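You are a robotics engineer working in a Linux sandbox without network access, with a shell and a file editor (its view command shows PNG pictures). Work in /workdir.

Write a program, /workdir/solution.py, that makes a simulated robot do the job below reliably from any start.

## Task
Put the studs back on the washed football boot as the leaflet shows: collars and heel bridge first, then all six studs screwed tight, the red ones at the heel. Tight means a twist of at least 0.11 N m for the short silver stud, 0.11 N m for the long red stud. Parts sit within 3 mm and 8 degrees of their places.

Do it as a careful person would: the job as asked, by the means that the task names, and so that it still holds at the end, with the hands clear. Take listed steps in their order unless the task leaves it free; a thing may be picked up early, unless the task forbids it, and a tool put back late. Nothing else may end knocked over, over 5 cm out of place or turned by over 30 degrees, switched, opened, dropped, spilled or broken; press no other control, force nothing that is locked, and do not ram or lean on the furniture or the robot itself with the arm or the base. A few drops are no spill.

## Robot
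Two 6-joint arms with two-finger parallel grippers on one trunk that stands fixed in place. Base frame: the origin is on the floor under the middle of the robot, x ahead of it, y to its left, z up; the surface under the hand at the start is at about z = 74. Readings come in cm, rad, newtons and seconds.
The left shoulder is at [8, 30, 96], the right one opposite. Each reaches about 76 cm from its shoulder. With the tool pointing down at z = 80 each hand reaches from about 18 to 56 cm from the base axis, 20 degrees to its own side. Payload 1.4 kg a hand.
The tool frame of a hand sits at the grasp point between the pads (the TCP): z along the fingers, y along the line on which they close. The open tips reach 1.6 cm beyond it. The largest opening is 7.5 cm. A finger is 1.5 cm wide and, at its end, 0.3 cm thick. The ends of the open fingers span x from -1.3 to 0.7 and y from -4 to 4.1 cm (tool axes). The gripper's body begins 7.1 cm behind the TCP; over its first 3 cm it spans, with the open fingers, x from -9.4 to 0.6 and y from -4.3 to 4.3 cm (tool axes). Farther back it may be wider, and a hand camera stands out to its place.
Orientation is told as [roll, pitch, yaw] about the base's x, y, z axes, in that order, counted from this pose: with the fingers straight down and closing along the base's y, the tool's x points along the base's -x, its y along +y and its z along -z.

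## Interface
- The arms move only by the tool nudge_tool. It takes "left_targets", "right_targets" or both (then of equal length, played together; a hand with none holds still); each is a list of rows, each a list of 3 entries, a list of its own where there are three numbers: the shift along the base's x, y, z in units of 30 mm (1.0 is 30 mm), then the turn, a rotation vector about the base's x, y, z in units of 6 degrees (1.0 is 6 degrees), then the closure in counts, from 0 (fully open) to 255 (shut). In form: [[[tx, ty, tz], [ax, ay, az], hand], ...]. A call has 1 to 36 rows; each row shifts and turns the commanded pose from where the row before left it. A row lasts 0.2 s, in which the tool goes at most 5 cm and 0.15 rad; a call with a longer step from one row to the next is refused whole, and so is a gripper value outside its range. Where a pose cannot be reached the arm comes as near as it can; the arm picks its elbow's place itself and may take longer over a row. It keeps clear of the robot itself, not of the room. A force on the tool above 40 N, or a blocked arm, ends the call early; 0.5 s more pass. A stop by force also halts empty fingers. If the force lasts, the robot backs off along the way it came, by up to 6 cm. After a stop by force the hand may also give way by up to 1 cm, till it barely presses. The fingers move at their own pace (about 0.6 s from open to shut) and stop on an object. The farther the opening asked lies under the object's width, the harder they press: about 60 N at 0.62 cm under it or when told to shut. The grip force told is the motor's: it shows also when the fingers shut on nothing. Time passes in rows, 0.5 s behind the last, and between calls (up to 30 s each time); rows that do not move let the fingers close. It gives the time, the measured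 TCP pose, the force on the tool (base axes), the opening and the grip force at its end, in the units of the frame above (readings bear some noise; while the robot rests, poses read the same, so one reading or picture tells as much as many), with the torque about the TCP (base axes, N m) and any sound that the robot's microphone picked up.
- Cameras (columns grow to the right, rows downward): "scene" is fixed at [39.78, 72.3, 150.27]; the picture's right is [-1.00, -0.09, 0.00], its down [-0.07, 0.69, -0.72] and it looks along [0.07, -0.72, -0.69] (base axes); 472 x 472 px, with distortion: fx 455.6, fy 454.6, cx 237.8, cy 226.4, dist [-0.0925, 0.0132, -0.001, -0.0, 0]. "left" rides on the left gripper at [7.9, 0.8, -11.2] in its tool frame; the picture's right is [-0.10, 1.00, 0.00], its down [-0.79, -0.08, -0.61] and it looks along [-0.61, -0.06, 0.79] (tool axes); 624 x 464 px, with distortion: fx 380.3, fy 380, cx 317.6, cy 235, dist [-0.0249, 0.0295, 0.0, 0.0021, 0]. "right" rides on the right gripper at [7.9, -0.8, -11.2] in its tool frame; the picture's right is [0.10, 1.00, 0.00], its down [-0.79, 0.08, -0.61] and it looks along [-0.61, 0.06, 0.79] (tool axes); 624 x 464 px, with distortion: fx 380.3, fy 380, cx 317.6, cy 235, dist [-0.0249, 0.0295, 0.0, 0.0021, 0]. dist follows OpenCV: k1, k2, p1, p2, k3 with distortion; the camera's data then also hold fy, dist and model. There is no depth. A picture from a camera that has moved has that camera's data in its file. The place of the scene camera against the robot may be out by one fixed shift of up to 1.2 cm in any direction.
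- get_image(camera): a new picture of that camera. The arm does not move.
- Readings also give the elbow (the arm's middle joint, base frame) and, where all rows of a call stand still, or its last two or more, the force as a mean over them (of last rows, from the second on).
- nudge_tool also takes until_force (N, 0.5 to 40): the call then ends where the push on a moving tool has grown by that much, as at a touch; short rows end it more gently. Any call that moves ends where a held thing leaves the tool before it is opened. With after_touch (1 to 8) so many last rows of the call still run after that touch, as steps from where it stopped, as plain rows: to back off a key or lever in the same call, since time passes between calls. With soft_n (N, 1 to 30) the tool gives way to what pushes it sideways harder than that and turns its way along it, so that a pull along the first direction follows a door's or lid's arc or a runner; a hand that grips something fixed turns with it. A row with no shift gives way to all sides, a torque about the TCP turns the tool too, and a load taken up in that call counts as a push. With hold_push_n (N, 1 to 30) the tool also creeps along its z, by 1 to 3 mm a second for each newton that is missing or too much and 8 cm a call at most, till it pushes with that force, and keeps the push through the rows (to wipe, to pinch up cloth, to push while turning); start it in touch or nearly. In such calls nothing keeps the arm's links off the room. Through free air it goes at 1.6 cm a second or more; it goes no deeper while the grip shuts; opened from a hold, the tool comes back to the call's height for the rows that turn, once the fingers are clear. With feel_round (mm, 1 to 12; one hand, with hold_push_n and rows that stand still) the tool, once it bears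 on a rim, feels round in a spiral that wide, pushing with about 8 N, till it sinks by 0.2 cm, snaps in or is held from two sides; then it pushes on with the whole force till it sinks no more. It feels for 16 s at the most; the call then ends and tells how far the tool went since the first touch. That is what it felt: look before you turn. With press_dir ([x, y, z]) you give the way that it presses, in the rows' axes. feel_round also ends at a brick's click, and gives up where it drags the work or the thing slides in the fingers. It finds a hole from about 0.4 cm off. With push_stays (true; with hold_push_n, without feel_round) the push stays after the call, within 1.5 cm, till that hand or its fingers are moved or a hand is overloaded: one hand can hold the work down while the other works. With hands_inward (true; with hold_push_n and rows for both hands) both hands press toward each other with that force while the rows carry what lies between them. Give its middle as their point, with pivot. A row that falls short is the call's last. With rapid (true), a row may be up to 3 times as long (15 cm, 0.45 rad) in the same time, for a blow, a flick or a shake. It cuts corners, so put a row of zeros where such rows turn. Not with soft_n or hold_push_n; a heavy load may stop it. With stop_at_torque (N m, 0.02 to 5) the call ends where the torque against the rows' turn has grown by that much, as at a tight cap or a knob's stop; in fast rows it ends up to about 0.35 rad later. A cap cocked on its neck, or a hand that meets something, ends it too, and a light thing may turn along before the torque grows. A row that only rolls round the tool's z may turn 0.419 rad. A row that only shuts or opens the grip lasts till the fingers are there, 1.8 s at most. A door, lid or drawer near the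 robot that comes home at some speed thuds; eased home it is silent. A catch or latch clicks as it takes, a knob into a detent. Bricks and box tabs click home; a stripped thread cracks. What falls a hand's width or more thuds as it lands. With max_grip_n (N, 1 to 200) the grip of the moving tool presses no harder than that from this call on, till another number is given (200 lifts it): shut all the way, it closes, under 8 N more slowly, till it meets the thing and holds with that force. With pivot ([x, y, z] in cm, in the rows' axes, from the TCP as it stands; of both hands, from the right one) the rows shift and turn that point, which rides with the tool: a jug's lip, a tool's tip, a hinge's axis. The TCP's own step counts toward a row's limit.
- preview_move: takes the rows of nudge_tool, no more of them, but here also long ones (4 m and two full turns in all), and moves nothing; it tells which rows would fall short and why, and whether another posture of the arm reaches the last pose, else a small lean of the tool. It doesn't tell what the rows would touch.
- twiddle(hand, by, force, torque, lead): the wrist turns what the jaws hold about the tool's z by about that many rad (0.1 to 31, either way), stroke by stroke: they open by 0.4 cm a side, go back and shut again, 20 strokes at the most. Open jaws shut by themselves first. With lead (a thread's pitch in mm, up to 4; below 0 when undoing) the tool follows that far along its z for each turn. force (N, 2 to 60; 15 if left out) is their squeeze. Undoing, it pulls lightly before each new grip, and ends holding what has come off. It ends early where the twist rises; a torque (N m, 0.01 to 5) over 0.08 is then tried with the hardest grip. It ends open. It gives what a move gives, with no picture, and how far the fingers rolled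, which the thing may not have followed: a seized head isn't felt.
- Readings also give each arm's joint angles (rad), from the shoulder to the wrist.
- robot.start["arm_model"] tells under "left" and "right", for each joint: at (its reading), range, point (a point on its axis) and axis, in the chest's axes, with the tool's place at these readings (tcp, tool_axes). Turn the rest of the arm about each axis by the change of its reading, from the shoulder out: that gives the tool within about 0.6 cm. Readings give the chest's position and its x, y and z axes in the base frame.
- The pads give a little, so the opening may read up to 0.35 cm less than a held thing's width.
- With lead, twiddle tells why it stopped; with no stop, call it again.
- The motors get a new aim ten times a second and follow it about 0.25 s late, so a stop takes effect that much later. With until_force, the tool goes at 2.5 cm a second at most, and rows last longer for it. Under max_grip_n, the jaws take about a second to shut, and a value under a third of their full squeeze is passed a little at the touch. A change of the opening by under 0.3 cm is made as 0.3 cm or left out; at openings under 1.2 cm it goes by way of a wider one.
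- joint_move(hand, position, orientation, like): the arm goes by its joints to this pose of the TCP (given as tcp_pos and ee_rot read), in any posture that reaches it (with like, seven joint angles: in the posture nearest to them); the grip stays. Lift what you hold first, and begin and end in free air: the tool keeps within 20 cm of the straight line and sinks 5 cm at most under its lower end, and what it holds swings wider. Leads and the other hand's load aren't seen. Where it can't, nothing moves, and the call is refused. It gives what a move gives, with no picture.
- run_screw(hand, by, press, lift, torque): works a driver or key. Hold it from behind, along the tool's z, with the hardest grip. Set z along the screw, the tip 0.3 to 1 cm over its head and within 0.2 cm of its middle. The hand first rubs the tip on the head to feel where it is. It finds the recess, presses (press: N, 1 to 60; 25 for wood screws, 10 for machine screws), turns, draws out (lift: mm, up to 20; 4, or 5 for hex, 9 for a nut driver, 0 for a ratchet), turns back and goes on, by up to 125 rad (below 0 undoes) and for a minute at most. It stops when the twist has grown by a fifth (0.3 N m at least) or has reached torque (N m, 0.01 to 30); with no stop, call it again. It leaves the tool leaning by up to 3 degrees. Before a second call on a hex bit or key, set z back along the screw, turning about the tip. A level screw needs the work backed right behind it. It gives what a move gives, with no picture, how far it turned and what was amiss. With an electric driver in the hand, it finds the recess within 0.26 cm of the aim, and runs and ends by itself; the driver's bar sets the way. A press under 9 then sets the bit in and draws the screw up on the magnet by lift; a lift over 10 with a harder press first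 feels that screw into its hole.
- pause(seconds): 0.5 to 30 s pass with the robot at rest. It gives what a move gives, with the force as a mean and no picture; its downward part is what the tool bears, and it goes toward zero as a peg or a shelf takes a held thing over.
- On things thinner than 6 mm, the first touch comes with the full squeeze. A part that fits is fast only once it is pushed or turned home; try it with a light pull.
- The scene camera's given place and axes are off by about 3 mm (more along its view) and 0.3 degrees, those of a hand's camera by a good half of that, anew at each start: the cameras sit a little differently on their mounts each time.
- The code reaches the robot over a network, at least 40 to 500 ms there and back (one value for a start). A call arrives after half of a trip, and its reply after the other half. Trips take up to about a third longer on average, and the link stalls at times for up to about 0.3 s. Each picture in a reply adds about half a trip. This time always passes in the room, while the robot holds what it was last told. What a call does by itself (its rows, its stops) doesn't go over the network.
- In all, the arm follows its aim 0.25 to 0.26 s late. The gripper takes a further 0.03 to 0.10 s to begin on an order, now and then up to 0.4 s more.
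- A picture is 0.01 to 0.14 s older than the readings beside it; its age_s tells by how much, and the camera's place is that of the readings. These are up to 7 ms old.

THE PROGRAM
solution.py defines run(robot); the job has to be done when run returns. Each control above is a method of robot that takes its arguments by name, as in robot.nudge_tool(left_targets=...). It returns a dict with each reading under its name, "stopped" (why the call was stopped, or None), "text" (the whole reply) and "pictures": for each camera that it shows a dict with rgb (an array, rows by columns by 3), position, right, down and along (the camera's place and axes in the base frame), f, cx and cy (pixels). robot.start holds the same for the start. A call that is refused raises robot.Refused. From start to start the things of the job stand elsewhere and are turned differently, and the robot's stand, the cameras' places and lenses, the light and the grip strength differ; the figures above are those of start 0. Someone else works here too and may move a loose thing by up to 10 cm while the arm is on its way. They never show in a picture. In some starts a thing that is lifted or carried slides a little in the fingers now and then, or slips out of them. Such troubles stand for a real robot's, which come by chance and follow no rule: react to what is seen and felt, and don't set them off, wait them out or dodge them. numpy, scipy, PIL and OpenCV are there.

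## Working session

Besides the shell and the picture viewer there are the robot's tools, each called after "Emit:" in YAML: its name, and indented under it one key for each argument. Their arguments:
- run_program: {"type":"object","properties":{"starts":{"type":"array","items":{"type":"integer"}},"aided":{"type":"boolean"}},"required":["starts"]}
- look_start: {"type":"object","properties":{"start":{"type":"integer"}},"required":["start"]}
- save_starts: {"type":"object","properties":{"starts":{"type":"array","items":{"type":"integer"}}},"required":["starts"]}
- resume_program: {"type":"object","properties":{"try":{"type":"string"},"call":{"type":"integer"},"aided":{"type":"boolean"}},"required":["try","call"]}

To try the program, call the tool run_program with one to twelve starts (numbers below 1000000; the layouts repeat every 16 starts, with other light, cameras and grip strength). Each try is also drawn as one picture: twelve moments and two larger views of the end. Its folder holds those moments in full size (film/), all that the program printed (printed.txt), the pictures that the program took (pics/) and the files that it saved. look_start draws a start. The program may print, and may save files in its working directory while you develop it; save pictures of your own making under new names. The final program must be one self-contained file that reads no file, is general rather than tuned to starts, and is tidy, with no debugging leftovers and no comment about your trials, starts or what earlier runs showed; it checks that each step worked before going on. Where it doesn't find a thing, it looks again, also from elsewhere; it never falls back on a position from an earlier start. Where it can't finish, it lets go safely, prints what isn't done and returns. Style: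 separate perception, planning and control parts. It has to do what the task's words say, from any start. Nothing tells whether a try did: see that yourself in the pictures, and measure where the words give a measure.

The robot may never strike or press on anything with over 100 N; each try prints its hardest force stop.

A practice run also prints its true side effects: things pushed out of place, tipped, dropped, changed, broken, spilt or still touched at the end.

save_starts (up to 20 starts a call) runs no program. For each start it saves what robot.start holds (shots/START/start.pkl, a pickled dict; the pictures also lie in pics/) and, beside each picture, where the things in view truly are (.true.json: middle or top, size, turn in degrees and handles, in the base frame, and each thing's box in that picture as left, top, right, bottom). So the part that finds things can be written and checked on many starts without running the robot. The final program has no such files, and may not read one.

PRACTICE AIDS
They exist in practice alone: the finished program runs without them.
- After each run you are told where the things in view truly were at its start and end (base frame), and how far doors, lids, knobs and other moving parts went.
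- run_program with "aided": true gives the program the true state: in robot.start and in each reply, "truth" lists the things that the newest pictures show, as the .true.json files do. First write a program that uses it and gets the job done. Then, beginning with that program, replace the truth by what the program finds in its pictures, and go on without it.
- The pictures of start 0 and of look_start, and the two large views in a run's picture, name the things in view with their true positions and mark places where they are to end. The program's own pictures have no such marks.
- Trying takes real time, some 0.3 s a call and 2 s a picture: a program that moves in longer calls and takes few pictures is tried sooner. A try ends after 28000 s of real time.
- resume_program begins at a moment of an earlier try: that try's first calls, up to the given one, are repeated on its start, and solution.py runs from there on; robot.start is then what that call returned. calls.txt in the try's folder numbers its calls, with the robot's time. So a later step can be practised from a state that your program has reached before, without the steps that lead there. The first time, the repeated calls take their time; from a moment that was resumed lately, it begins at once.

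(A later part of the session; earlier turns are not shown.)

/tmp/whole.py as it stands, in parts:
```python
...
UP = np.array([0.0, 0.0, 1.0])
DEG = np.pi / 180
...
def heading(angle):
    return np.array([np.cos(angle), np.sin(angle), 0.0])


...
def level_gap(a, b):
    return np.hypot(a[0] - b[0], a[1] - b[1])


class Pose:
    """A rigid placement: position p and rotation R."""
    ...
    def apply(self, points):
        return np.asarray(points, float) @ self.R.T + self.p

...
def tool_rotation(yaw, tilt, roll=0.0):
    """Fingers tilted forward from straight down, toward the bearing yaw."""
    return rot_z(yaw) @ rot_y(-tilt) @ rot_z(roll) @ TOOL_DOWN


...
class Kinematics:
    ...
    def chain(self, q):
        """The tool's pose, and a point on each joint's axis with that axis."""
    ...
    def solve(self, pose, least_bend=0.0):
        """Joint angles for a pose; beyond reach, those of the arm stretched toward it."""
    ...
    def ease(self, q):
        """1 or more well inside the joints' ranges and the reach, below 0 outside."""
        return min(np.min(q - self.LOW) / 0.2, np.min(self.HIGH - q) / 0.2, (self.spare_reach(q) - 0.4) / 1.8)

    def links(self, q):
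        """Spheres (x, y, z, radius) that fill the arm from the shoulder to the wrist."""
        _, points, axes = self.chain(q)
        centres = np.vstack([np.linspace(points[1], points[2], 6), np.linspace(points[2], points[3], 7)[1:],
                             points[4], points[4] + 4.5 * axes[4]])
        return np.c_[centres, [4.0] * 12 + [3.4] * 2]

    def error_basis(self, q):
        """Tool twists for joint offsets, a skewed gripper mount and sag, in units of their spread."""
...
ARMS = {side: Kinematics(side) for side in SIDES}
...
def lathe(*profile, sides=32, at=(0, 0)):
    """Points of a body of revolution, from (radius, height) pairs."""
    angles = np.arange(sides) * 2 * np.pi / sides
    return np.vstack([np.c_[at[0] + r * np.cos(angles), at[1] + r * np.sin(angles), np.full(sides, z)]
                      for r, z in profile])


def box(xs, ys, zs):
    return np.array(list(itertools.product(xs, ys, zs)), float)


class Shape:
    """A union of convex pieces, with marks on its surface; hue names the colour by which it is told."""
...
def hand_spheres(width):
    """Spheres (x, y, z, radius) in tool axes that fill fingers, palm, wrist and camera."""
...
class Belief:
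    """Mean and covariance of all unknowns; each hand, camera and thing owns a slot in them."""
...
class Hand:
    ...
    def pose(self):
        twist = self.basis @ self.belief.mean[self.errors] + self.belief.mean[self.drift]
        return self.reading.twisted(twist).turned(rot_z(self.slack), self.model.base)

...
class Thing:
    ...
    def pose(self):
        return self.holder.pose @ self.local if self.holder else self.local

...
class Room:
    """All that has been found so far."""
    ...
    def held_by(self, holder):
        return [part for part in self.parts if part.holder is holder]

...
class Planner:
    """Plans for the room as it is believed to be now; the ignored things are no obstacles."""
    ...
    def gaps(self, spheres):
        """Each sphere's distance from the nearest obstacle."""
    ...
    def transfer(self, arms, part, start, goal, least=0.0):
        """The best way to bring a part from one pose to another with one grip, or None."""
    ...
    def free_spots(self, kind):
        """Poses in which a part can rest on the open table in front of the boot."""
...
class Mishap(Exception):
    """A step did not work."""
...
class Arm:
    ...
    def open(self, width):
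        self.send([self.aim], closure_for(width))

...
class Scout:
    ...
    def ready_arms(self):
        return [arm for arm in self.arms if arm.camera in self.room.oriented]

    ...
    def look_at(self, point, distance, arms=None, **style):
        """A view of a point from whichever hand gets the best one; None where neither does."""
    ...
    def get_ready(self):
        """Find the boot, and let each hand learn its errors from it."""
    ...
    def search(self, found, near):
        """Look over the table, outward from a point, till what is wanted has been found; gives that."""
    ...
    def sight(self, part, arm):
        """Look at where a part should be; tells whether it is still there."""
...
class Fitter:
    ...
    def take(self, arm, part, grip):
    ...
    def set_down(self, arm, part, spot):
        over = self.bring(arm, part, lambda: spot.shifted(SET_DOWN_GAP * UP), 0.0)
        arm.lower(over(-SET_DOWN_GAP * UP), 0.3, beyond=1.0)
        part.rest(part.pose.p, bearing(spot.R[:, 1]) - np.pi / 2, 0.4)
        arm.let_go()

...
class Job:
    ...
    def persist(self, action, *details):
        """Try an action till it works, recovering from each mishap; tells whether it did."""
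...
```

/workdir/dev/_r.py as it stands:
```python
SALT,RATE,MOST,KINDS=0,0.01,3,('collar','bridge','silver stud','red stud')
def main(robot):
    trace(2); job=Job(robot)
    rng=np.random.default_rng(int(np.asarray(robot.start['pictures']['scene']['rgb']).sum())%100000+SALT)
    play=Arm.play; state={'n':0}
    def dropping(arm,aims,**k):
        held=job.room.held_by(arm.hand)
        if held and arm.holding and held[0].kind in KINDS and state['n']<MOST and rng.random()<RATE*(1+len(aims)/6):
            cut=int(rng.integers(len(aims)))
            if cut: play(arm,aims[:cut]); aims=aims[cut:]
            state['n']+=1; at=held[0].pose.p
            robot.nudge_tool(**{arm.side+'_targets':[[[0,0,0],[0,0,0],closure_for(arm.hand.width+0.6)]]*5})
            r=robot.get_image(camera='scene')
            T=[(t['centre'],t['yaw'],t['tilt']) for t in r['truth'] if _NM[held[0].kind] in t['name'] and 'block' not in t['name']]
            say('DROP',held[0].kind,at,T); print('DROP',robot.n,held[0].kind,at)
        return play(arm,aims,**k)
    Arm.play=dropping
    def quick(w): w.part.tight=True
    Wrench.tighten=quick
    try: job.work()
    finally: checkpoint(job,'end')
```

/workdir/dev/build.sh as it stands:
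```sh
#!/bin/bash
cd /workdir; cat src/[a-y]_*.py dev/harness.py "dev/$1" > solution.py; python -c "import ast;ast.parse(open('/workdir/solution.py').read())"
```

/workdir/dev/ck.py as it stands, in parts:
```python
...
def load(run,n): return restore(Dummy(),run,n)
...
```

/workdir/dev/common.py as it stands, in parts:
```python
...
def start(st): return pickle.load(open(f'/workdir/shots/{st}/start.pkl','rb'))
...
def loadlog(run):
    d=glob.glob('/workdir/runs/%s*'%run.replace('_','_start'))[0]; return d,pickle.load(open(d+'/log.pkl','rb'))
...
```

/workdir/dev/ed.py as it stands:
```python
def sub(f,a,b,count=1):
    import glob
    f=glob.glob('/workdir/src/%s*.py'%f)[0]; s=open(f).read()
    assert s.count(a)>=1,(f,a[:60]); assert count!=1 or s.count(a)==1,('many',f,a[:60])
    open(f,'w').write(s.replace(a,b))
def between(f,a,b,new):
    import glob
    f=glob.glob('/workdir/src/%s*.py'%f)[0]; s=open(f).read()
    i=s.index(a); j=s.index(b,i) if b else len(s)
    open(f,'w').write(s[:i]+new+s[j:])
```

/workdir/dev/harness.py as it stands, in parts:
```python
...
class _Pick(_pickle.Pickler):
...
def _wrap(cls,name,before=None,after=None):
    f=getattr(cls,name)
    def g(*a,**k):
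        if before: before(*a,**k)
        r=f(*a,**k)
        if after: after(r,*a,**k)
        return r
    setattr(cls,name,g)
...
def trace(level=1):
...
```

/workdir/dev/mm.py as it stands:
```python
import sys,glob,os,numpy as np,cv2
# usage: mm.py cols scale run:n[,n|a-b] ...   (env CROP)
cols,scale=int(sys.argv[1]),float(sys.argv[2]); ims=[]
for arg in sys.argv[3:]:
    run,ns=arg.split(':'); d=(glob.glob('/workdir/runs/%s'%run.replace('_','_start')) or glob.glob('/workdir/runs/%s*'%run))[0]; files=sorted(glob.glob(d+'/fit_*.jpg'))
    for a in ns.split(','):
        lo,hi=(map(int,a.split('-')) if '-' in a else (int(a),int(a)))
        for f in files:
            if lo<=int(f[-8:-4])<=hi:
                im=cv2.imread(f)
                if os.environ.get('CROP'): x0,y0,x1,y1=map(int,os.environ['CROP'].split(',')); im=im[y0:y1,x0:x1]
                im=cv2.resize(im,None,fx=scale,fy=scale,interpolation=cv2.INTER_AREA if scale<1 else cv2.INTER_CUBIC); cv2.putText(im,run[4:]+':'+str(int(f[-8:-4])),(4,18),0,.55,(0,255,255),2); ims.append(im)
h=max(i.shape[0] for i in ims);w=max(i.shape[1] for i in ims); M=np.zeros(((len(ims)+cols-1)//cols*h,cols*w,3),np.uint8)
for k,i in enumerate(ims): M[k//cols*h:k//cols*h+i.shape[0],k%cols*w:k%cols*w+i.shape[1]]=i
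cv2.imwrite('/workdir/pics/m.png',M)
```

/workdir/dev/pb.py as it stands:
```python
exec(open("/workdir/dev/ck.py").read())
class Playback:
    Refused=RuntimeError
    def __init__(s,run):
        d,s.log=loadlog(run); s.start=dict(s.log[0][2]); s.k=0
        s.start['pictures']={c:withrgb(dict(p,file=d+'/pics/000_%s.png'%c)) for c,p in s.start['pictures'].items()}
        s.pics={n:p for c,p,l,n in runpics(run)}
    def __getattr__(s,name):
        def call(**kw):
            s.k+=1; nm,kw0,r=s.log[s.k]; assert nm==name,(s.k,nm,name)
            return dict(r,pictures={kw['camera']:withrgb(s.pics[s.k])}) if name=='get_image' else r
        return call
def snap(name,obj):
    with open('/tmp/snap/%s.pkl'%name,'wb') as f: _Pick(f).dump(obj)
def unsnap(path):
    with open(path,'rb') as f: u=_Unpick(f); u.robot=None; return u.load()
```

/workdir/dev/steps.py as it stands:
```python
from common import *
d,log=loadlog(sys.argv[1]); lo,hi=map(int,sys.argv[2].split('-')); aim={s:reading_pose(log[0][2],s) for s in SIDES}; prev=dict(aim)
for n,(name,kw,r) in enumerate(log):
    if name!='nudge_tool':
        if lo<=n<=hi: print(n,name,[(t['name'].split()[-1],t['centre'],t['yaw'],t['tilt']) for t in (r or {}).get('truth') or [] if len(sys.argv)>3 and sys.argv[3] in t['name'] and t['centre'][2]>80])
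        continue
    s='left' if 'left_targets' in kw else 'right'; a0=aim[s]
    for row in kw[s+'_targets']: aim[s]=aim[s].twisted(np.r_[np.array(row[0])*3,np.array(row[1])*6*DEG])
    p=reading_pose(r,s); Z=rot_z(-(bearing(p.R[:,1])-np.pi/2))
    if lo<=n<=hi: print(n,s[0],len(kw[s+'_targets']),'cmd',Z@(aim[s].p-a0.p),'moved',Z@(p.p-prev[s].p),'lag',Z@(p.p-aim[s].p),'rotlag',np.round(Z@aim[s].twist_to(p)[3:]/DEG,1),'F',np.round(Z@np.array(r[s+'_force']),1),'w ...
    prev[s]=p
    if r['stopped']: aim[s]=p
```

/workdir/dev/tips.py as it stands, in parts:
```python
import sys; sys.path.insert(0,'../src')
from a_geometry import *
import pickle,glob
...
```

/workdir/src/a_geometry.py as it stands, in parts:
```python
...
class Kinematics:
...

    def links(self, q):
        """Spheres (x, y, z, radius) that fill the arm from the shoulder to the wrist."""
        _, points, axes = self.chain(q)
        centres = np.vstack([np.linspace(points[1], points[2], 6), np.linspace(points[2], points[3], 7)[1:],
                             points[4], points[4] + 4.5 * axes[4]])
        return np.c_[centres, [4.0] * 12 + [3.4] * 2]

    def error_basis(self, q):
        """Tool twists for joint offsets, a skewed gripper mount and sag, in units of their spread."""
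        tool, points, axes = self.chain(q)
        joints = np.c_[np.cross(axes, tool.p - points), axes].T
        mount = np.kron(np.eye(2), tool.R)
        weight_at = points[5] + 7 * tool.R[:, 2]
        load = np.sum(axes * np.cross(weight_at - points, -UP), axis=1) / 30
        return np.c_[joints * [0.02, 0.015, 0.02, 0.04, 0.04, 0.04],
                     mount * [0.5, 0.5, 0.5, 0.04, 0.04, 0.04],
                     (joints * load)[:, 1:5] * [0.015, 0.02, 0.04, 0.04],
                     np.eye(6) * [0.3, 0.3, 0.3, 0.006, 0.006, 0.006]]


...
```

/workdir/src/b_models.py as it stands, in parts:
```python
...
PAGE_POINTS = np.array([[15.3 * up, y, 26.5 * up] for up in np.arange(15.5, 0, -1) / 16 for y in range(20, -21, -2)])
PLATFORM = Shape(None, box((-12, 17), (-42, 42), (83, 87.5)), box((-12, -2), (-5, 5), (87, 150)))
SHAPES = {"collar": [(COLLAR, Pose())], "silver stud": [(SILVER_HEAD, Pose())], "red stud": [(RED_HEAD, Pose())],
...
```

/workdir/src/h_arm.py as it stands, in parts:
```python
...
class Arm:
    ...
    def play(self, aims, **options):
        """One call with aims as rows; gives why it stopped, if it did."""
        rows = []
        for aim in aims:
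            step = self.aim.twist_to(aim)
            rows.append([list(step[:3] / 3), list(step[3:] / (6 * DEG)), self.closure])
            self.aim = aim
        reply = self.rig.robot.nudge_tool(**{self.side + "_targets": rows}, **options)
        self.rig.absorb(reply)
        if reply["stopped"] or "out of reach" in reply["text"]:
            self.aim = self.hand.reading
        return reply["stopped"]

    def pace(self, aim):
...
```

```bash
cd /workdir/dev; cat > t52.py <<'E'
from common import *
out=pickle.load(open('/workdir/runs/039_start104/probe.pkl','rb')); M=ARMS['left']
room=Room(Belief()); P=Planner(room)
for swing,tilt,z,yaw,t in out:
    m=re.search(r"\(row (\d+): ([^;]*); short by ([\d.]+) cm and ([\d.]+)",t)
    if not m: continue
    r=33-int(m[1])+float(m[3])
    if 'body' not in m[2]: continue
    p=Pose(M.base*[1,1,0]+r*heading(swing*DEG)+z*UP,tool_rotation((swing+yaw)*DEG,tilt*DEG)); q=M.solve(p)
    S=hand_spheres(7.5); S=np.vstack([np.c_[p.apply(S[:,:3]),S[:,3]],M.links(q)])
    g=P.gaps(S); cam=p.apply([8.5,0,-12]); pts=M.chain(q)[1]
    print(swing,tilt,z,yaw,'r %.1f'%r,'ease %.1f'%M.ease(q),'gap %.1f(%d)'%(g.min(),g.argmin()),'cam r %.1f z %.1f'%(level_gap(cam,M.base),cam[2]),'wrist r %.1f z %.1f'%(level_gap(pts[4],M.base),pts[4][2]),'q',q[1:4])
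E
python t52.py | awk '$7>0' | head -90
```

```text
0 -30 76 0 r 9.4 ease 2.8 gap 0.9(0) cam r 8.0 z 90.6 wrist r 21.5 z 88.2 q [0.57 2.45 0.65]
0 -30 76 50 r 13.9 ease 3.1 gap 0.9(0) cam r 13.1 z 90.6 wrist r 23.6 z 88.2 q [0.6  2.37 0.65]
0 -30 76 -50 r 13.9 ease 3.1 gap 0.9(0) cam r 13.1 z 90.6 wrist r 23.6 z 88.2 q [0.6  2.37 0.65]
0 -30 82 0 r 11.9 ease 2.8 gap 0.7(1) cam r 10.5 z 96.6 wrist r 24.0 z 94.2 q [0.39 2.32 0.95]
0 -30 82 50 r 14.5 ease 3.0 gap 0.1(2) cam r 13.7 z 96.6 wrist r 24.2 z 94.2 q [0.38 2.33 0.91]
0 -30 82 -50 r 14.5 ease 3.0 gap 0.1(11) cam r 13.7 z 96.6 wrist r 24.2 z 94.2 q [0.38 2.33 0.91]
0 -30 88 50 r 8.6 ease 1.8 gap -0.6(0) cam r 7.8 z 102.6 wrist r 18.8 z 100.2 q [0.02 2.46 1.16]
0 -10 76 0 r 12.1 ease 1.8 gap 0.4(31) cam r 5.8 z 89.3 wrist r 19.3 z 91.6 q [0.28 2.64 0.4 ]
0 -10 76 50 r 14.9 ease 2.0 gap 0.3(4) cam r 11.9 z 89.3 wrist r 20.3 z 91.6 q [0.29 2.6  0.39]
0 -10 76 -50 r 15.1 ease 2.0 gap 0.3(13) cam r 12.1 z 89.3 wrist r 20.5 z 91.6 q [0.3  2.6  0.39]
0 -10 82 0 r 14.6 ease 2.7 gap 3.0(0) cam r 8.3 z 95.3 wrist r 21.8 z 97.6 q [0.11 2.46 0.75]
0 -10 82 50 r 14.7 ease 2.3 gap -0.4(4) cam r 11.7 z 95.3 wrist r 20.1 z 97.6 q [0.04 2.54 0.71]
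0 -10 82 -50 r 14.6 ease 2.3 gap -0.5(13) cam r 11.6 z 95.3 wrist r 20.0 z 97.6 q [0.03 2.54 0.71]
0 -10 88 0 r 13.9 ease 2.4 gap 2.3(0) cam r 7.6 z 101.3 wrist r 21.1 z 103.6 q [-0.08  2.36  1.04]
0 -10 88 50 r 9.4 ease 2.1 gap -0.8(0) cam r 7.2 z 101.3 wrist r 15.1 z 103.6 q [-0.35  2.56  1.08]
0 -10 88 -50 r 9.6 ease 2.2 gap -0.8(9) cam r 7.4 z 101.3 wrist r 15.3 z 103.6 q [-0.34  2.56  1.08]
0 -10 94 0 r 9.6 ease 0.8 gap 4.5(33) cam r 3.3 z 107.3 wrist r 16.8 z 109.6 q [-0.34  2.31  1.35]
0 -10 94 50 r 10.1 ease 0.8 gap 4.5(33) cam r 7.7 z 107.3 wrist r 15.7 z 109.6 q [-0.39  2.34  1.35]
0 -10 94 -50 r 10.2 ease 0.8 gap 4.5(33) cam r 7.8 z 107.3 wrist r 15.8 z 109.6 q [-0.39  2.34  1.34]
0 10 76 0 r 21.8 ease 2.2 gap -1.1(31) cam r 11.3 z 86.3 wrist r 23.2 z 93.1 q [0.24 2.57 0.16]
0 10 76 50 r 19.1 ease 1.6 gap -0.6(31) cam r 14.7 z 86.3 wrist r 20.1 z 93.1 q [0.16 2.68 0.18]
0 10 76 -50 r 17.9 ease 1.4 gap -1.8(32) cam r 13.8 z 86.3 wrist r 18.9 z 93.1 q [0.12 2.73 0.17]
0 10 82 0 r 17.8 ease 1.9 gap 3.4(31) cam r 7.3 z 92.3 wrist r 19.2 z 99.1 q [-0.14  2.63  0.48]
0 10 82 50 r 15.6 ease 1.5 gap -0.8(4) cam r 12.0 z 92.3 wrist r 16.6 z 99.1 q [-0.25  2.7   0.57]
0 10 82 -50 r 15.5 ease 1.5 gap -0.9(13) cam r 11.9 z 92.3 wrist r 16.5 z 99.1 q [-0.26  2.71  0.57]
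0 10 88 0 r 18.4 ease 2.8 gap 4.5(33) cam r 7.9 z 98.3 wrist r 19.8 z 105.1 q [-0.27  2.44  0.79]
0 10 88 50 r 12.1 ease 1.9 gap -0.8(0) cam r 9.6 z 98.3 wrist r 13.1 z 105.1 q [-0.58  2.61  0.98]
0 10 88 -50 r 12.0 ease 1.9 gap -0.8(9) cam r 9.6 z 98.3 wrist r 13.0 z 105.1 q [-0.58  2.62  0.99]
0 10 94 0 r 13.9 ease 1.9 gap 4.5(33) cam r 3.4 z 104.3 wrist r 15.3 z 111.1 q [-0.52  2.35  1.14]
0 10 94 50 r 10.9 ease 1.2 gap 4.5(33) cam r 9.0 z 104.3 wrist r 11.9 z 111.1 q [-0.66  2.41  1.27]
0 10 94 -50 r 11.1 ease 1.2 gap 4.5(33) cam r 9.1 z 104.3 wrist r 12.1 z 111.1 q [-0.65  2.4   1.27]
0 33 76 0 r 25.8 ease 1.0 gap 0.2(31) cam r 12.1 z 81.4 wrist r 20.4 z 92.3 q [ 0.19  2.81 -0.43]
0 33 76 50 r 21.7 ease 1.0 gap 0.2(31) cam r 16.6 z 81.4 wrist r 18.7 z 92.3 q [ 0.14  2.79 -0.08]
0 33 76 -50 r 20.2 ease 0.8 gap 0.2(31) cam r 15.5 z 81.4 wrist r 17.2 z 92.3 q [ 0.09  2.85 -0.08]
0 33 82 0 r 19.4 ease 0.4 gap -1.5(31) cam r 5.7 z 87.4 wrist r 14.0 z 98.3 q [-0.49  2.93  0.13]
0 33 82 50 r 17.1 ease 0.9 gap -1.5(31) cam r 13.4 z 87.4 wrist r 14.3 z 98.3 q [-0.38  2.83  0.44]
0 33 82 -50 r 17.0 ease 0.8 gap -1.5(31) cam r 13.3 z 87.4 wrist r 14.2 z 98.3 q [-0.39  2.83  0.45]
0 33 88 0 r 21.6 ease 1.6 gap 4.5(33) cam r 7.9 z 93.4 wrist r 16.2 z 104.3 q [-0.55  2.68  0.43]
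0 33 88 50 r 13.4 ease 1.5 gap -0.6(0) cam r 11.4 z 93.4 wrist r 10.8 z 104.3 q [-0.73  2.7   0.97]
0 33 88 -50 r 13.1 ease 1.5 gap -0.7(9) cam r 11.3 z 93.4 wrist r 10.5 z 104.3 q [-0.74  2.71  0.99]
0 33 94 0 r 21.0 ease 2.6 gap 4.5(33) cam r 7.3 z 99.4 wrist r 15.6 z 110.3 q [-0.63  2.47  0.73]
0 33 94 50 r 12.2 ease 1.1 gap 4.5(33) cam r 11.0 z 99.4 wrist r 9.7 z 110.3 q [-0.78  2.48  1.28]
0 33 94 -50 r 12.5 ease 1.2 gap 4.5(33) cam r 11.1 z 99.4 wrist r 9.9 z 110.3 q [-0.77  2.47  1.27]
0 50 76 50 r 20.0 ease 0.4 gap -0.8(45) cam r 15.4 z 77.2 wrist r 15.6 z 90.1 q [ 0.22  2.91 -0.22]
0 50 76 -50 r 18.9 ease 0.3 gap -0.8(45) cam r 14.7 z 77.2 wrist r 14.6 z 90.1 q [ 0.2   2.94 -0.18]
0 50 82 0 r 26.5 ease 0.1 gap -0.6(31) cam r 11.8 z 83.2 wrist r 16.6 z 96.1 q [-0.19  2.99 -0.53]
0 50 82 50 r 22.2 ease 1.1 gap -0.2(31) cam r 17.0 z 83.2 wrist r 17.6 z 96.1 q [-0.12  2.78  0.19]
0 50 82 -50 r 20.9 ease 0.9 gap -1.5(32) cam r 16.1 z 83.2 wrist r 16.4 z 96.1 q [-0.16  2.81  0.24]
0 50 88 0 r 20.4 ease 0.3 gap 0.3(31) cam r 5.7 z 89.2 wrist r 10.5 z 102.1 q [-1.    2.95  0.32]
0 50 88 50 r 13.1 ease 1.2 gap -0.5(0) cam r 11.8 z 89.2 wrist r 10.1 z 102.1 q [-0.57  2.74  1.14]
0 50 88 -50 r 13.0 ease 1.1 gap -0.5(9) cam r 11.8 z 89.2 wrist r 10.1 z 102.1 q [-0.57  2.74  1.15]
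0 50 94 0 r 23.1 ease 1.6 gap 4.5(33) cam r 8.4 z 95.2 wrist r 13.2 z 108.1 q [-0.84  2.68  0.43]
0 50 94 50 r 13.8 ease 0.7 gap 4.5(33) cam r 12.1 z 95.2 wrist r 10.6 z 108.1 q [-0.64  2.52  1.37]
0 50 94 -50 r 13.8 ease 0.7 gap 4.5(33) cam r 12.1 z 95.2 wrist r 10.6 z 108.1 q [-0.64  2.52  1.37]
0 50 100 0 r 20.1 ease 2.7 gap 4.5(33) cam r 5.4 z 101.2 wrist r 10.2 z 114.1 q [-0.95  2.46  0.76]
-50 -30 76 0 r 21.5 ease 2.7 gap 0.9(0) cam r 20.1 z 90.6 wrist r 33.6 z 88.2 q [0.82 1.87 0.97]
-50 -30 82 0 r 22.3 ease 1.7 gap -0.1(11) cam r 20.9 z 96.6 wrist r 34.4 z 94.2 q [0.68 1.82 1.17]
-50 -10 76 0 r 23.3 ease 4.3 gap 0.3(13) cam r 17.0 z 89.3 wrist r 30.5 z 91.6 q [0.55 2.14 0.62]
-50 -10 82 0 r 22.6 ease 3.4 gap -0.6(13) cam r 16.3 z 95.3 wrist r 29.8 z 97.6 q [0.36 2.12 0.83]
-50 -10 88 0 r 14.0 ease 2.4 gap -0.8(9) cam r 7.7 z 101.3 wrist r 21.2 z 103.6 q [-0.08  2.36  1.04]
-50 -10 94 0 r 9.7 ease 0.8 gap 4.5(33) cam r 3.4 z 107.3 wrist r 16.9 z 109.6 q [-0.34  2.31  1.35]
-50 10 76 0 r 27.9 ease 3.5 gap -1.8(32) cam r 17.4 z 86.3 wrist r 29.3 z 93.1 q [0.41 2.31 0.25]
-50 10 82 0 r 24.1 ease 3.0 gap -0.9(13) cam r 13.6 z 92.3 wrist r 25.5 z 99.1 q [0.1  2.39 0.48]
-50 10 88 0 r 18.5 ease 2.8 gap -0.8(9) cam r 8.0 z 98.3 wrist r 19.9 z 105.1 q [-0.26  2.44  0.79]
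-50 10 94 0 r 13.9 ease 1.9 gap 4.5(33) cam r 3.4 z 104.3 wrist r 15.3 z 111.1 q [-0.52  2.35  1.14]
-50 33 76 0 r 31.8 ease 2.2 gap 0.2(31) cam r 18.1 z 81.4 wrist r 26.4 z 92.3 q [ 0.34  2.56 -0.34]
-50 33 82 0 r 29.4 ease 2.0 gap -1.5(31) cam r 15.7 z 87.4 wrist r 24.0 z 98.3 q [ 0.01  2.59 -0.03]
-50 33 88 0 r 21.6 ease 1.6 gap -0.1(9) cam r 7.9 z 93.4 wrist r 16.2 z 104.3 q [-0.55  2.68  0.43]
-50 33 94 0 r 21.0 ease 2.6 gap 4.5(33) cam r 7.3 z 99.4 wrist r 15.6 z 110.3 q [-0.63  2.47  0.73]
-50 50 76 0 r 35.2 ease 1.6 gap 1.0(0) cam r 20.5 z 77.2 wrist r 25.3 z 90.1 q [ 0.48  2.69 -0.89]
-50 50 82 0 r 34.0 ease 1.5 gap -0.6(32) cam r 19.3 z 83.2 wrist r 24.1 z 96.1 q [ 0.12  2.71 -0.56]
-50 50 88 0 r 22.4 ease 0.4 gap 0.3(10) cam r 7.7 z 89.2 wrist r 12.5 z 102.1 q [-0.82  2.92  0.17]
-50 50 94 0 r 23.1 ease 1.6 gap 4.5(33) cam r 8.4 z 95.2 wrist r 13.2 z 108.1 q [-0.84  2.68  0.43]
-50 50 100 0 r 20.3 ease 2.7 gap 4.5(33) cam r 5.6 z 101.2 wrist r 10.4 z 114.1 q [-0.95  2.46  0.75]
-85 -30 76 0 r 45.6 ease -1.6 gap -4.8(24) cam r 44.2 z 90.6 wrist r 49.9 z 88.4 q [1.59 0.24 1.83]
-85 -30 82 0 r 39.2 ease -2.2 gap -3.8(18) cam r 37.8 z 96.6 wrist r 49.7 z 94.1 q [1.48 0.24 1.94]
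-85 -10 76 0 r 45.5 ease -0.6 gap -3.2(24) cam r 39.2 z 89.3 wrist r 52.3 z 91.6 q [1.51 0.24 1.56]
-85 -10 82 0 r 39.1 ease 1.4 gap -2.4(2) cam r 32.8 z 95.3 wrist r 46.3 z 97.6 q [0.94 1.14 1.24]
-85 -10 88 0 r 14.1 ease 2.4 gap -0.8(0) cam r 7.8 z 101.3 wrist r 21.3 z 103.6 q [-0.07  2.35  1.04]
-85 -10 94 0 r 9.7 ease 0.8 gap 4.5(33) cam r 3.4 z 107.3 wrist r 16.9 z 109.6 q [-0.34  2.31  1.35]
-85 10 76 0 r 45.5 ease 4.1 gap -4.1(20) cam r 35.0 z 86.3 wrist r 46.9 z 93.1 q [0.93 1.35 0.69]
-85 10 82 0 r 39.1 ease 4.1 gap -3.1(3) cam r 28.6 z 92.3 wrist r 40.5 z 99.1 q [0.59 1.69 0.69]
-85 10 88 0 r 18.5 ease 2.8 gap -0.8(0) cam r 8.0 z 98.3 wrist r 19.9 z 105.1 q [-0.26  2.44  0.79]
-85 10 94 0 r 13.9 ease 1.9 gap 3.3(17) cam r 3.4 z 104.3 wrist r 15.3 z 111.1 q [-0.52  2.35  1.14]
-85 33 76 0 r 45.5 ease 5.1 gap -4.0(20) cam r 31.8 z 81.4 wrist r 40.1 z 92.3 q [ 0.67  1.93 -0.04]
-85 33 82 0 r 39.2 ease 4.1 gap -2.7(3) cam r 25.5 z 87.4 wrist r 33.8 z 98.3 q [0.33 2.19 0.05]
-85 33 88 0 r 21.8 ease 1.6 gap -0.7(0) cam r 8.1 z 93.4 wrist r 16.4 z 104.3 q [-0.54  2.68  0.43]
-85 33 94 0 r 21.2 ease 2.7 gap 3.5(14) cam r 7.5 z 99.4 wrist r 15.8 z 110.3 q [-0.62  2.47  0.72]
-85 50 76 0 r 45.3 ease 3.8 gap -3.8(20) cam r 30.6 z 77.2 wrist r 35.4 z 90.1 q [ 0.65  2.25 -0.62]
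-85 50 82 0 r 39.0 ease 2.5 gap -2.7(4) cam r 24.3 z 83.2 wrist r 29.1 z 96.1 q [ 0.27  2.5  -0.5 ]
```

```bash
cd /workdir/dev; cat > /tmp/e.py <<'E'
from ed import *
sub('b_models','''PLATFORM = Shape(None, box((-12, 17), (-42, 42), (83, 87.5)), box((-12, -2), (-5, 5), (87, 150)))''',
'''PLATFORM = Shape(None, box((-12, 17), (-42, 42), (83, 87.5)), box((-12, -2), (-5, 5), (87, 150)),
                 *[lathe((6.6, 87), (6.6, 101), sides=12, at=arm.base) for arm in ARMS.values()])''')
between('a_geometry','    def links(','    def error_basis(','''    def links(self, q):
        """Spheres (x, y, z, radius) that fill the arm from the middle of the upper arm to the wrist."""
        _, points, axes = self.chain(q)
        centres = np.vstack([np.linspace(points[1], points[2], 6)[3:], np.linspace(points[2], points[3], 7)[1:],
                             points[4], points[4] + 4.5 * axes[4]])
        return np.c_[centres, [4.0] * 9 + [3.4] * 2]

''')
sub('h_arm','''        if reply["stopped"] or "out of reach" in reply["text"]:
            self.aim = self.hand.reading
        return reply["stopped"]
''','''        if not (reply["stopped"] or "out of reach" in reply["text"]):
            return None
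        shortfall, self.aim = np.linalg.norm(self.aim.p - self.hand.reading.p), self.hand.reading
        return reply["stopped"] or ("out of reach" if shortfall > 2 else None)
''')
E
PYTHONPATH=. python /tmp/e.py; cd ..; for r in 031_start97 031_start107 031_start113 031_start126; do echo == $r; grep -B7 MISHAP runs/$r/trace.txt | grep -v -E " fit|hand is empty|left the tool|tight|sweep|agree" | cut -c1-150; done
```

```text
== 031_start97
166  refit True bridge [75.54 37.97 74.  ] h-160
166 choose 0.67 left bridge [75.54 37.97 74.  ] grip [78.29 38.75 75.71] y-175 t50 to [33.79  0.88 74.  ]
166  route l 1 [72.78 37.2  79.21] y5 t50
168  refit False bridge [75.54 37.97 74.  ] h-160
168 MISHAP the bridge is not where it was  
--
--
651 choose 0.48 right silver stud [49.25 -5.65 74.67] grip [49.34 -5.92 75.83] y-268 t40 to [33.91 12.56 74.67]
651  route l 1 [ 17.47  46.38 100.  ] y55 t4
652  route r 1 [42.64 -8.03 86.36] y30 t20
654  refit True silver stud [48.68 -5.57 74.67] h71
654 choose 0.41 right silver stud [48.68 -5.57 74.67] grip [48.72 -5.86 75.83] y83 t40 to [33.9  12.57 74.67]
654  route r 2 [48.72 -5.86 79.33] y83 t40
657  refit True silver stud [48.73 -5.57 74.67] h59
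661 MISHAP something is in the way of the right hand  
--
664 CHECKPOINT Step(kind='silver stud', socket=array([ -3.3, -12.8,   0. ])) t=1145
664 choose 0.33 right silver stud [48.95 -5.43 74.67] grip [48.91 -5.7  75.83] y81 t40 to [33.87 12.6  74.67]
664  route r 1 [42.36 -7.86 86.36] y30 t20
666  refit True silver stud [48.61 -5.55 74.67] h72
666 choose 0.45 right silver stud [48.61 -5.55 74.67] grip [48.66 -5.84 75.83] y84 t40 to [33.87 12.6  74.67]
666  route r 2 [48.66 -5.84 79.33] y84 t40
669  refit True silver stud [48.67 -5.52 74.67] h60
674 MISHAP something is in the way of the right hand  
--
== 031_start107
155  refit True bridge [68.21 27.64 74.  ] h-192
155 choose 0.92 left bridge [68.21 27.64 74.  ] grip [69.02 27.47 75.83] y-192 t40 to [49.94  6.3  89.42]
155  route l 1 [67.39 27.81 79.33] y-12 t40
157  refit False bridge [68.21 27.64 74.  ] h-192
157 MISHAP the bridge is not where it was  
--
--
937  route r 1 [46.94  6.65 95.48] y-19 t52
1041  shut r p [48.32  5.07 92.72] lag [0.46 0.01 0.72] F [2.  0.  2.8] w 0.0
1056 MISHAP something is in the way of the right hand  
== 031_start113
--
666 CHECKPOINT Step(kind='silver stud', socket=array([ -3.3, -12.8,   0. ])) t=1187
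666 choose 0.58 right silver stud [48.97 -5.99 74.67] grip [49.02 -6.28 75.83] y84 t40 to [33.75 24.64 74.67]
666  route r 2 [42.41 -8.5  86.35] y30 t20
669  refit True silver stud [48.77 -5.6  74.67] h68
669 choose 0.34 right silver stud [48.77 -5.6  74.67] grip [48.8  -5.89 75.83] y80 t40 to [33.9  12.6  74.67]
669  route r 2 [48.8  -5.89 79.33] y80 t40
672  refit False silver stud [48.77 -5.6  74.67] h68
672 MISHAP the silver stud is not where it was  
== 031_start126
667  refit True silver stud [34.56  1.45 74.67] h74
667 choose 0.55 right silver stud [34.56  1.45 74.67] grip [34.74  2.06 75.83] y74 t-3 to [45.95  9.2  90.8 ]
667  route l 1 [ 17.47  46.38 100.  ] y55 t4
668  route r 2 [34.74  2.06 79.33] y74 t-3
671  refit True silver stud [34.55  1.41 74.67] h86
674  refit True silver stud [34.64  1.71 74.67] h78
678  shut r p [34.79  2.37 75.75] lag [0.01 0.08 0.32] F [ 0.7  0.3 -0.2] w 0.33
678 MISHAP the fingers missed the silver stud  
```

```bash
cd /workdir; awk '$1>=640 && $1<=705' runs/031_start126/trace.txt | grep -v " fit" | cut -c1-170; cd dev; python steps.py 031_126 669-679; python - <<'E'
from common import *
for run,a,b in (('031_126',640,705),('031_97',650,720),('031_113',664,720)):
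    d,log=loadlog(run)
    for n in range(a,b):
        r=log[n][2]
        if log[n][0]=='get_image':
            T=[(t['centre'],t['yaw'],t['tilt']) for t in r.get('truth') or [] if 'silver' in t['name'] and t['tilt']>30]
            if T: print(run,n,T)
E
CROP=170,170,450,400 python mm.py 5 1.0 031_126:646-700 031_97:654-700
```

```text
640  refit True silver stud [ 48.02 -19.47  74.67] h-164
640 choose 0.72 right silver stud [ 48.02 -19.47  74.67] grip [ 47.25 -19.7   75.89] y16 t33 to [34.36  1.32 74.67]
640  route r 1 [ 47.25 -19.7   79.39] y16 t33
642  refit True silver stud [ 47.96 -19.62  74.67] h-176
645  refit True silver stud [ 47.96 -19.62  74.67] h-176
647  shut r p [ 47.31 -19.64  75.89] lag [0.17 0.09 0.36] F [0.4 0.5 0.4] w 1.49
648 took 1.49 [ 0.14 -0.   -0.08]
648  route r 3 [34.36  0.67 79.29] y-270 t33
652  agree 0.43
654  agree 0.62
660 lowered [ 0.15 -0.22  0.11] r p [34.54  0.74 76.11] lag [0.08 0.27 0.88] F [-0.2 -0.7  2. ] w 1.49
663 choose 0.72 left silver stud [34.57  1.84 74.67] grip [34.57  1.07 75.85] y-90 t-10 to [46.01  9.24 90.82]
663  route r 2 [ 17.47 -46.38 100.  ] y-55 t4
665  route l 1 [30.36  4.37 87.5 ] y-45 t10
667  refit True silver stud [34.56  1.45 74.67] h74
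667 choose 0.55 right silver stud [34.56  1.45 74.67] grip [34.74  2.06 75.83] y74 t-3 to [45.95  9.2  90.8 ]
667  route l 1 [ 17.47  46.38 100.  ] y55 t4
668  route r 2 [34.74  2.06 79.33] y74 t-3
671  refit True silver stud [34.55  1.41 74.67] h86
674  refit True silver stud [34.64  1.71 74.67] h78
678  shut r p [34.79  2.37 75.75] lag [0.01 0.08 0.32] F [ 0.7  0.3 -0.2] w 0.33
678 MISHAP the fingers missed the silver stud  
680  route r 2 [ 17.47 -46.38 100.  ] y-55 t4
683 study [49.17 22.   89.29] leaf 0.98 [44.14 -7.1  74.  ] [('red', 46, -12), ('red', 49, -8), ('sil', 35, 1)]
683 CHECKPOINT Step(kind='silver stud', socket=array([ -3.3, -12.8,   0. ])) t=1108
683 choose 0.69 right silver stud [35.11  0.56 74.67] grip [34.88  1.29 75.85] y-252 t-10 to [45.94  9.18 90.79]
683  route r 1 [30.79 -2.23 87.47] y47 t10
685  refit True silver stud [35.37  1.18 74.67] h-119
685 choose 0.67 left silver stud [35.37  1.18 74.67] grip [35.    0.51 75.85] y-119 t-10 to [45.99  9.19 90.78]
685  route r 1 [ 17.47 -46.38 100.  ] y-55 t4
686  route l 2 [35.    0.51 79.35] y-119 t-10
689  refit True silver stud [34.96  1.09 74.67] h-107
692  refit True silver stud [34.83  1.08 74.67] h-107
694  shut l p [34.7   0.24 75.88] lag [-0.03 -0.18  0.25] F [ 0.4 -1.3  0.9] w 1.49
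695 took 1.49 [ 0.07 -0.    0.04]
695  route l 3 [44.97  9.8  95.23] y-30 t80
699  agree 0.97
701  agree 0.97
669 r 21 cmd [ 47.04  -4.13 -11.43] moved [ 46.88  -4.01 -11.22] lag [-0.03 -0.01  0.37] rotlag [ 0.2  0.2 -0.1] F [-8.3  3.1 -1.4] w 3.17 
670 r 5 cmd [ 4.55 -2.07 -9.  ] moved [ 4.48 -2.01 -9.05] lag [-0.1   0.05  0.32] rotlag [ 0.2  0.3 -0.1] F [-5.1  3.1  0.3] w 3.17 
671 get_image []
672 r 4 cmd [ 0.1   0.35 -1.97] moved [ 0.21  0.12 -1.98] lag [ 0.01 -0.17  0.31] rotlag [-0.1  0.  -0.3] F [ 6.8 -3.8 -0.6] w 3.17 
673 r 4 cmd [-0.1   0.09 -1.23] moved [-0.11  0.06 -1.05] lag [-0.01 -0.2   0.5 ] rotlag [-0.2 -0.1 -0.3] F [ 4.7 -3.9 -1.2] w 3.17 
674 get_image []
675 r 3 cmd [ 0.82 -0.21 -0.55] moved [ 0.86 -0.23 -0.59] lag [ 0.03 -0.22  0.46] rotlag [-0.1 -0.1  0.1] F [-2.   0.9  0.3] w 3.17 
676 r 2 cmd [-0.23 -0.31  0.  ] moved [-0.17 -0.02 -0.04] lag [0.09 0.08 0.41] rotlag [-0.1  0.1  0.3] F [-9.7  5.6  1.7] w 3.17 
677 r 1 cmd [-0.07 -0.21  0.01] moved [-0.1  -0.27  0.  ] lag [0.06 0.02 0.4 ] rotlag [-0.2  0.1  0.1] F [-9.2  4.8  2.3] w 3.17 
678 r 1 cmd [0. 0. 0.] moved [ 0.01 -0.02 -0.08] lag [0.08 0.   0.32] rotlag [-0.1  0.1  0.2] F [ 0.4 -0.6 -0.2] w 0.33 
679 r 1 cmd [0. 0. 0.] moved [-0.   -0.03  0.01] lag [ 0.07 -0.03  0.33] rotlag [-0.3  0.1  0.2] F [ 1.6 -1.1  0. ] w 2.01 
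031_126 640 [([48.3, -20.0, 74.7], -84.0, 90)]
031_126 642 [([48.3, -20.0, 74.7], -84.0, 90)]
031_126 645 [([48.3, -20.0, 74.7], -84.0, 90)]
031_126 652 [([35.2, 0.9, 78.4], 0.0, 90)]
031_126 654 [([35.0, 0.9, 75.8], 0.0, 90)]
031_126 667 [([35.2, 1.0, 74.7], 0.0, 90)]
031_126 671 [([35.2, 1.0, 74.7], 0.0, 90)]
031_126 674 [([35.2, 1.0, 74.7], 0.0, 90)]
031_126 683 [([35.5, 0.8, 74.7], -13.0, 90)]
031_126 685 [([35.5, 0.8, 74.7], -13.0, 90)]
031_126 689 [([35.5, 0.8, 74.7], -13.0, 90)]
031_126 692 [([35.5, 0.8, 74.7], -13.0, 90)]
031_97 654 [([50.0, -5.5, 74.7], 152.0, 90)]
031_97 657 [([50.0, -5.5, 74.7], 152.0, 90)]
031_97 664 [([50.0, -5.5, 74.7], 152.0, 90)]
031_97 666 [([50.0, -5.5, 74.7], 152.0, 90)]
031_97 669 [([50.0, -5.5, 74.7], 152.0, 90)]
031_97 677 [([50.0, -5.5, 74.7], 152.0, 90)]
031_97 679 [([50.0, -5.5, 74.7], 152.0, 90)]
031_97 682 [([50.0, -5.5, 74.7], 152.0, 90)]
031_97 685 [([50.0, -5.5, 74.7], 152.0, 90)]
031_97 694 [([35.1, 24.5, 78.2], 149.0, 90)]
031_97 696 [([35.1, 24.8, 76.0], 150.0, 90)]
031_97 711 [([35.1, 24.8, 74.7], 150.0, 90)]
031_97 713 [([35.1, 24.8, 74.7], 150.0, 90)]
031_97 716 [([35.1, 24.8, 74.7], 150.0, 90)]
031_113 669 [([50.0, -5.5, 74.7], 152.0, 90)]
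031_113 672 [([44.0, -4.9, 74.7], 163.0, 90)]
031_113 675 [([44.0, -4.9, 74.7], 163.0, 90)]
031_113 677 [([44.0, -4.9, 74.7], 163.0, 90)]
031_113 680 [([44.0, -4.9, 74.7], 163.0, 90)]
031_113 684 [([44.0, -4.9, 74.7], 163.0, 90)]
031_113 693 [([28.7, 0.7, 77.4], 149.0, 91)]
031_113 696 [([29.3, 0.8, 75.6], 149.0, 90)]
031_113 710 [([29.9, 1.6, 74.7], 149.0, 90)]
031_113 712 [([29.9, 1.6, 74.7], 149.0, 90)]
031_113 715 [([29.9, 1.6, 74.7], 149.0, 90)]
```

View /workdir/pics/m.png

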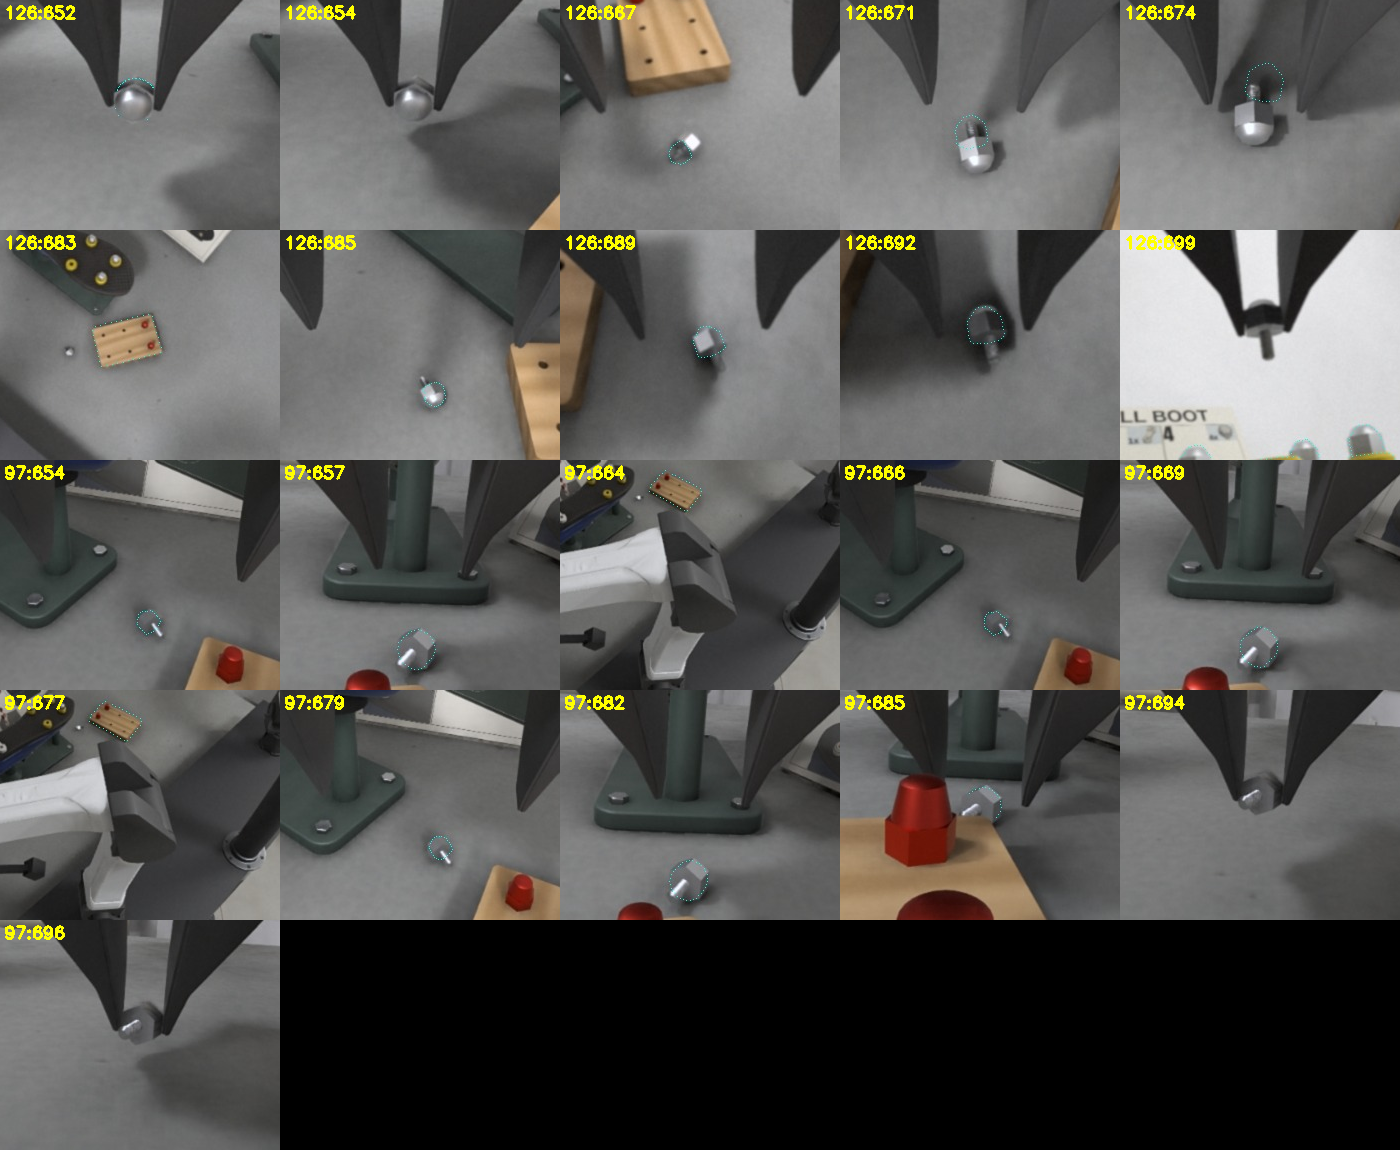

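```bash
cd /workdir/dev; cat t49.py; cat t48.py | head -30; ls /tmp/snap3 | wc -l; ls /tmp/src_031
```

```text
exec(open("/workdir/dev/pb.py").read())
ims=[]
for f in sorted(glob.glob('/tmp/snap3/*.pkl')):
    v,a,part,tr=unsnap(f); doubt=a[0] if a else 20*DEG
    yaws = bearing(part.pose.R[:, 2]) + np.arange(-doubt, doubt, 8 * DEG); p=part.pose.apply(HEX_MIDDLE)
    s,y,px=match_stud(v,part.kind,p,yaws); c=v.picture.project(v.camera.pose,p)[0]
    nul=[match_stud(v,part.kind,p+d,yaws)[0] for d in ([3.5,-1,0],[-3.5,1,0])]
    print(f[-12:-4],'%.2f'%s,'h%.0f'%(y/DEG),tr and tr[0]['yaw']-90,(px[0]-c).round(1),np.round(nul,2))
    ims.append(zoom(v.picture.rgb,c,40,2.5,[(px,(0,255,255))],text=f[-12:-4]))
grid(ims,7)
import os; os.environ['SRC']='/tmp/src_030'
exec(open("/workdir/dev/pb.py").read())
os.makedirs('/tmp/snap3',exist_ok=True)
for run in ('030_97','030_101'):
  R=Log(Playback(run)); job=Job(R)
  def before(room,v,part,*a):
    if part.holder is None and 'stud' in part.kind:
        v.picture.maps={}
        tr=[t for t in R.log[-1][2].get('truth') or [] if 'stud' in t['name'] and 'collar' not in t['name'] and t['centre'][2]<74.9]
        with open('/tmp/snap3/%s_%04d.pkl'%(run,R.n),'wb') as f: _Pick(f).dump((v,a,part,tr))
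  if run=='030_97': _wrap(Room,'refit',before=before)
  try: job.work()
  except Exception as e: print(e)
12
a_geometry.py
b_models.py
c_vision.py
d_belief.py
e_finding.py
f_room.py
g_planning.py
h_arm.py
i_skills.py
j_job.py
```

```bash
cd /workdir/dev; cat > lying.py <<'E'
def main(robot):
    trace(2); job=Job(robot); room,scout,fitter=job.room,job.scout,job.fitter
    rng=np.random.default_rng(int(np.asarray(robot.start['pictures']['scene']['rgb']).sum())%100000)
    def snapit(v,part,tag):
        v.picture.maps={}
        tr=[t for t in robot.log[-1][2].get('truth') or [] if 'stud' in t['name'] and 'collar' not in t['name'] and t['centre'][2]<74.9]
        with open('snap_%04d.pkl'%robot.n,'wb') as f: _Pick(f).dump((v,tag,part,tr))
    _wrap(Room,'refit',before=lambda room,v,part,*a:part.holder is None and 'stud' in part.kind and snapit(v,part,a))
    scout.get_ready()
    def lying_ones(): return [p for p in room.held_by(None) if 'stud' in p.kind]
    def once():
        for _ in range(3):
            parts=lying_ones() or scout.search(lying_ones,room.boot.pose.apply([-15,-15,0]))
            if not parts: raise Mishap('none')
            part=parts[0]; planner=Planner(room,part); spots=list(planner.free_spots(part.kind))
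            def plan():
                for k in order:
                    t=Planner(room,part).transfer(scout.ready_arms(),part,part.pose,spots[k],0.15)
                    if t and t.score>0.3: return t
            order=rng.permutation(len(spots))[:40]
            t=plan()
            if not t: raise Mishap('no plan')
            if not scout.sight(part,t.arm): continue
            if EXTRA:
                for turn in (-35,35):
                    v=scout.look_at(part.middle,18,[t.arm],turn=turn*DEG)
                    if v: snapit(v,part,'near')
            t=plan()
            if not t: raise Mishap('no plan')
            fitter.take(t.arm,part,t.grip); fitter.set_down(t.arm,part,t.goal); return
    for k in range(ROUNDS): job.persist(once)
E
(echo "ROUNDS,EXTRA=6,True"; cat lying.py) > _r.py; ./build.sh _r.py
```

```text
(no output)
```

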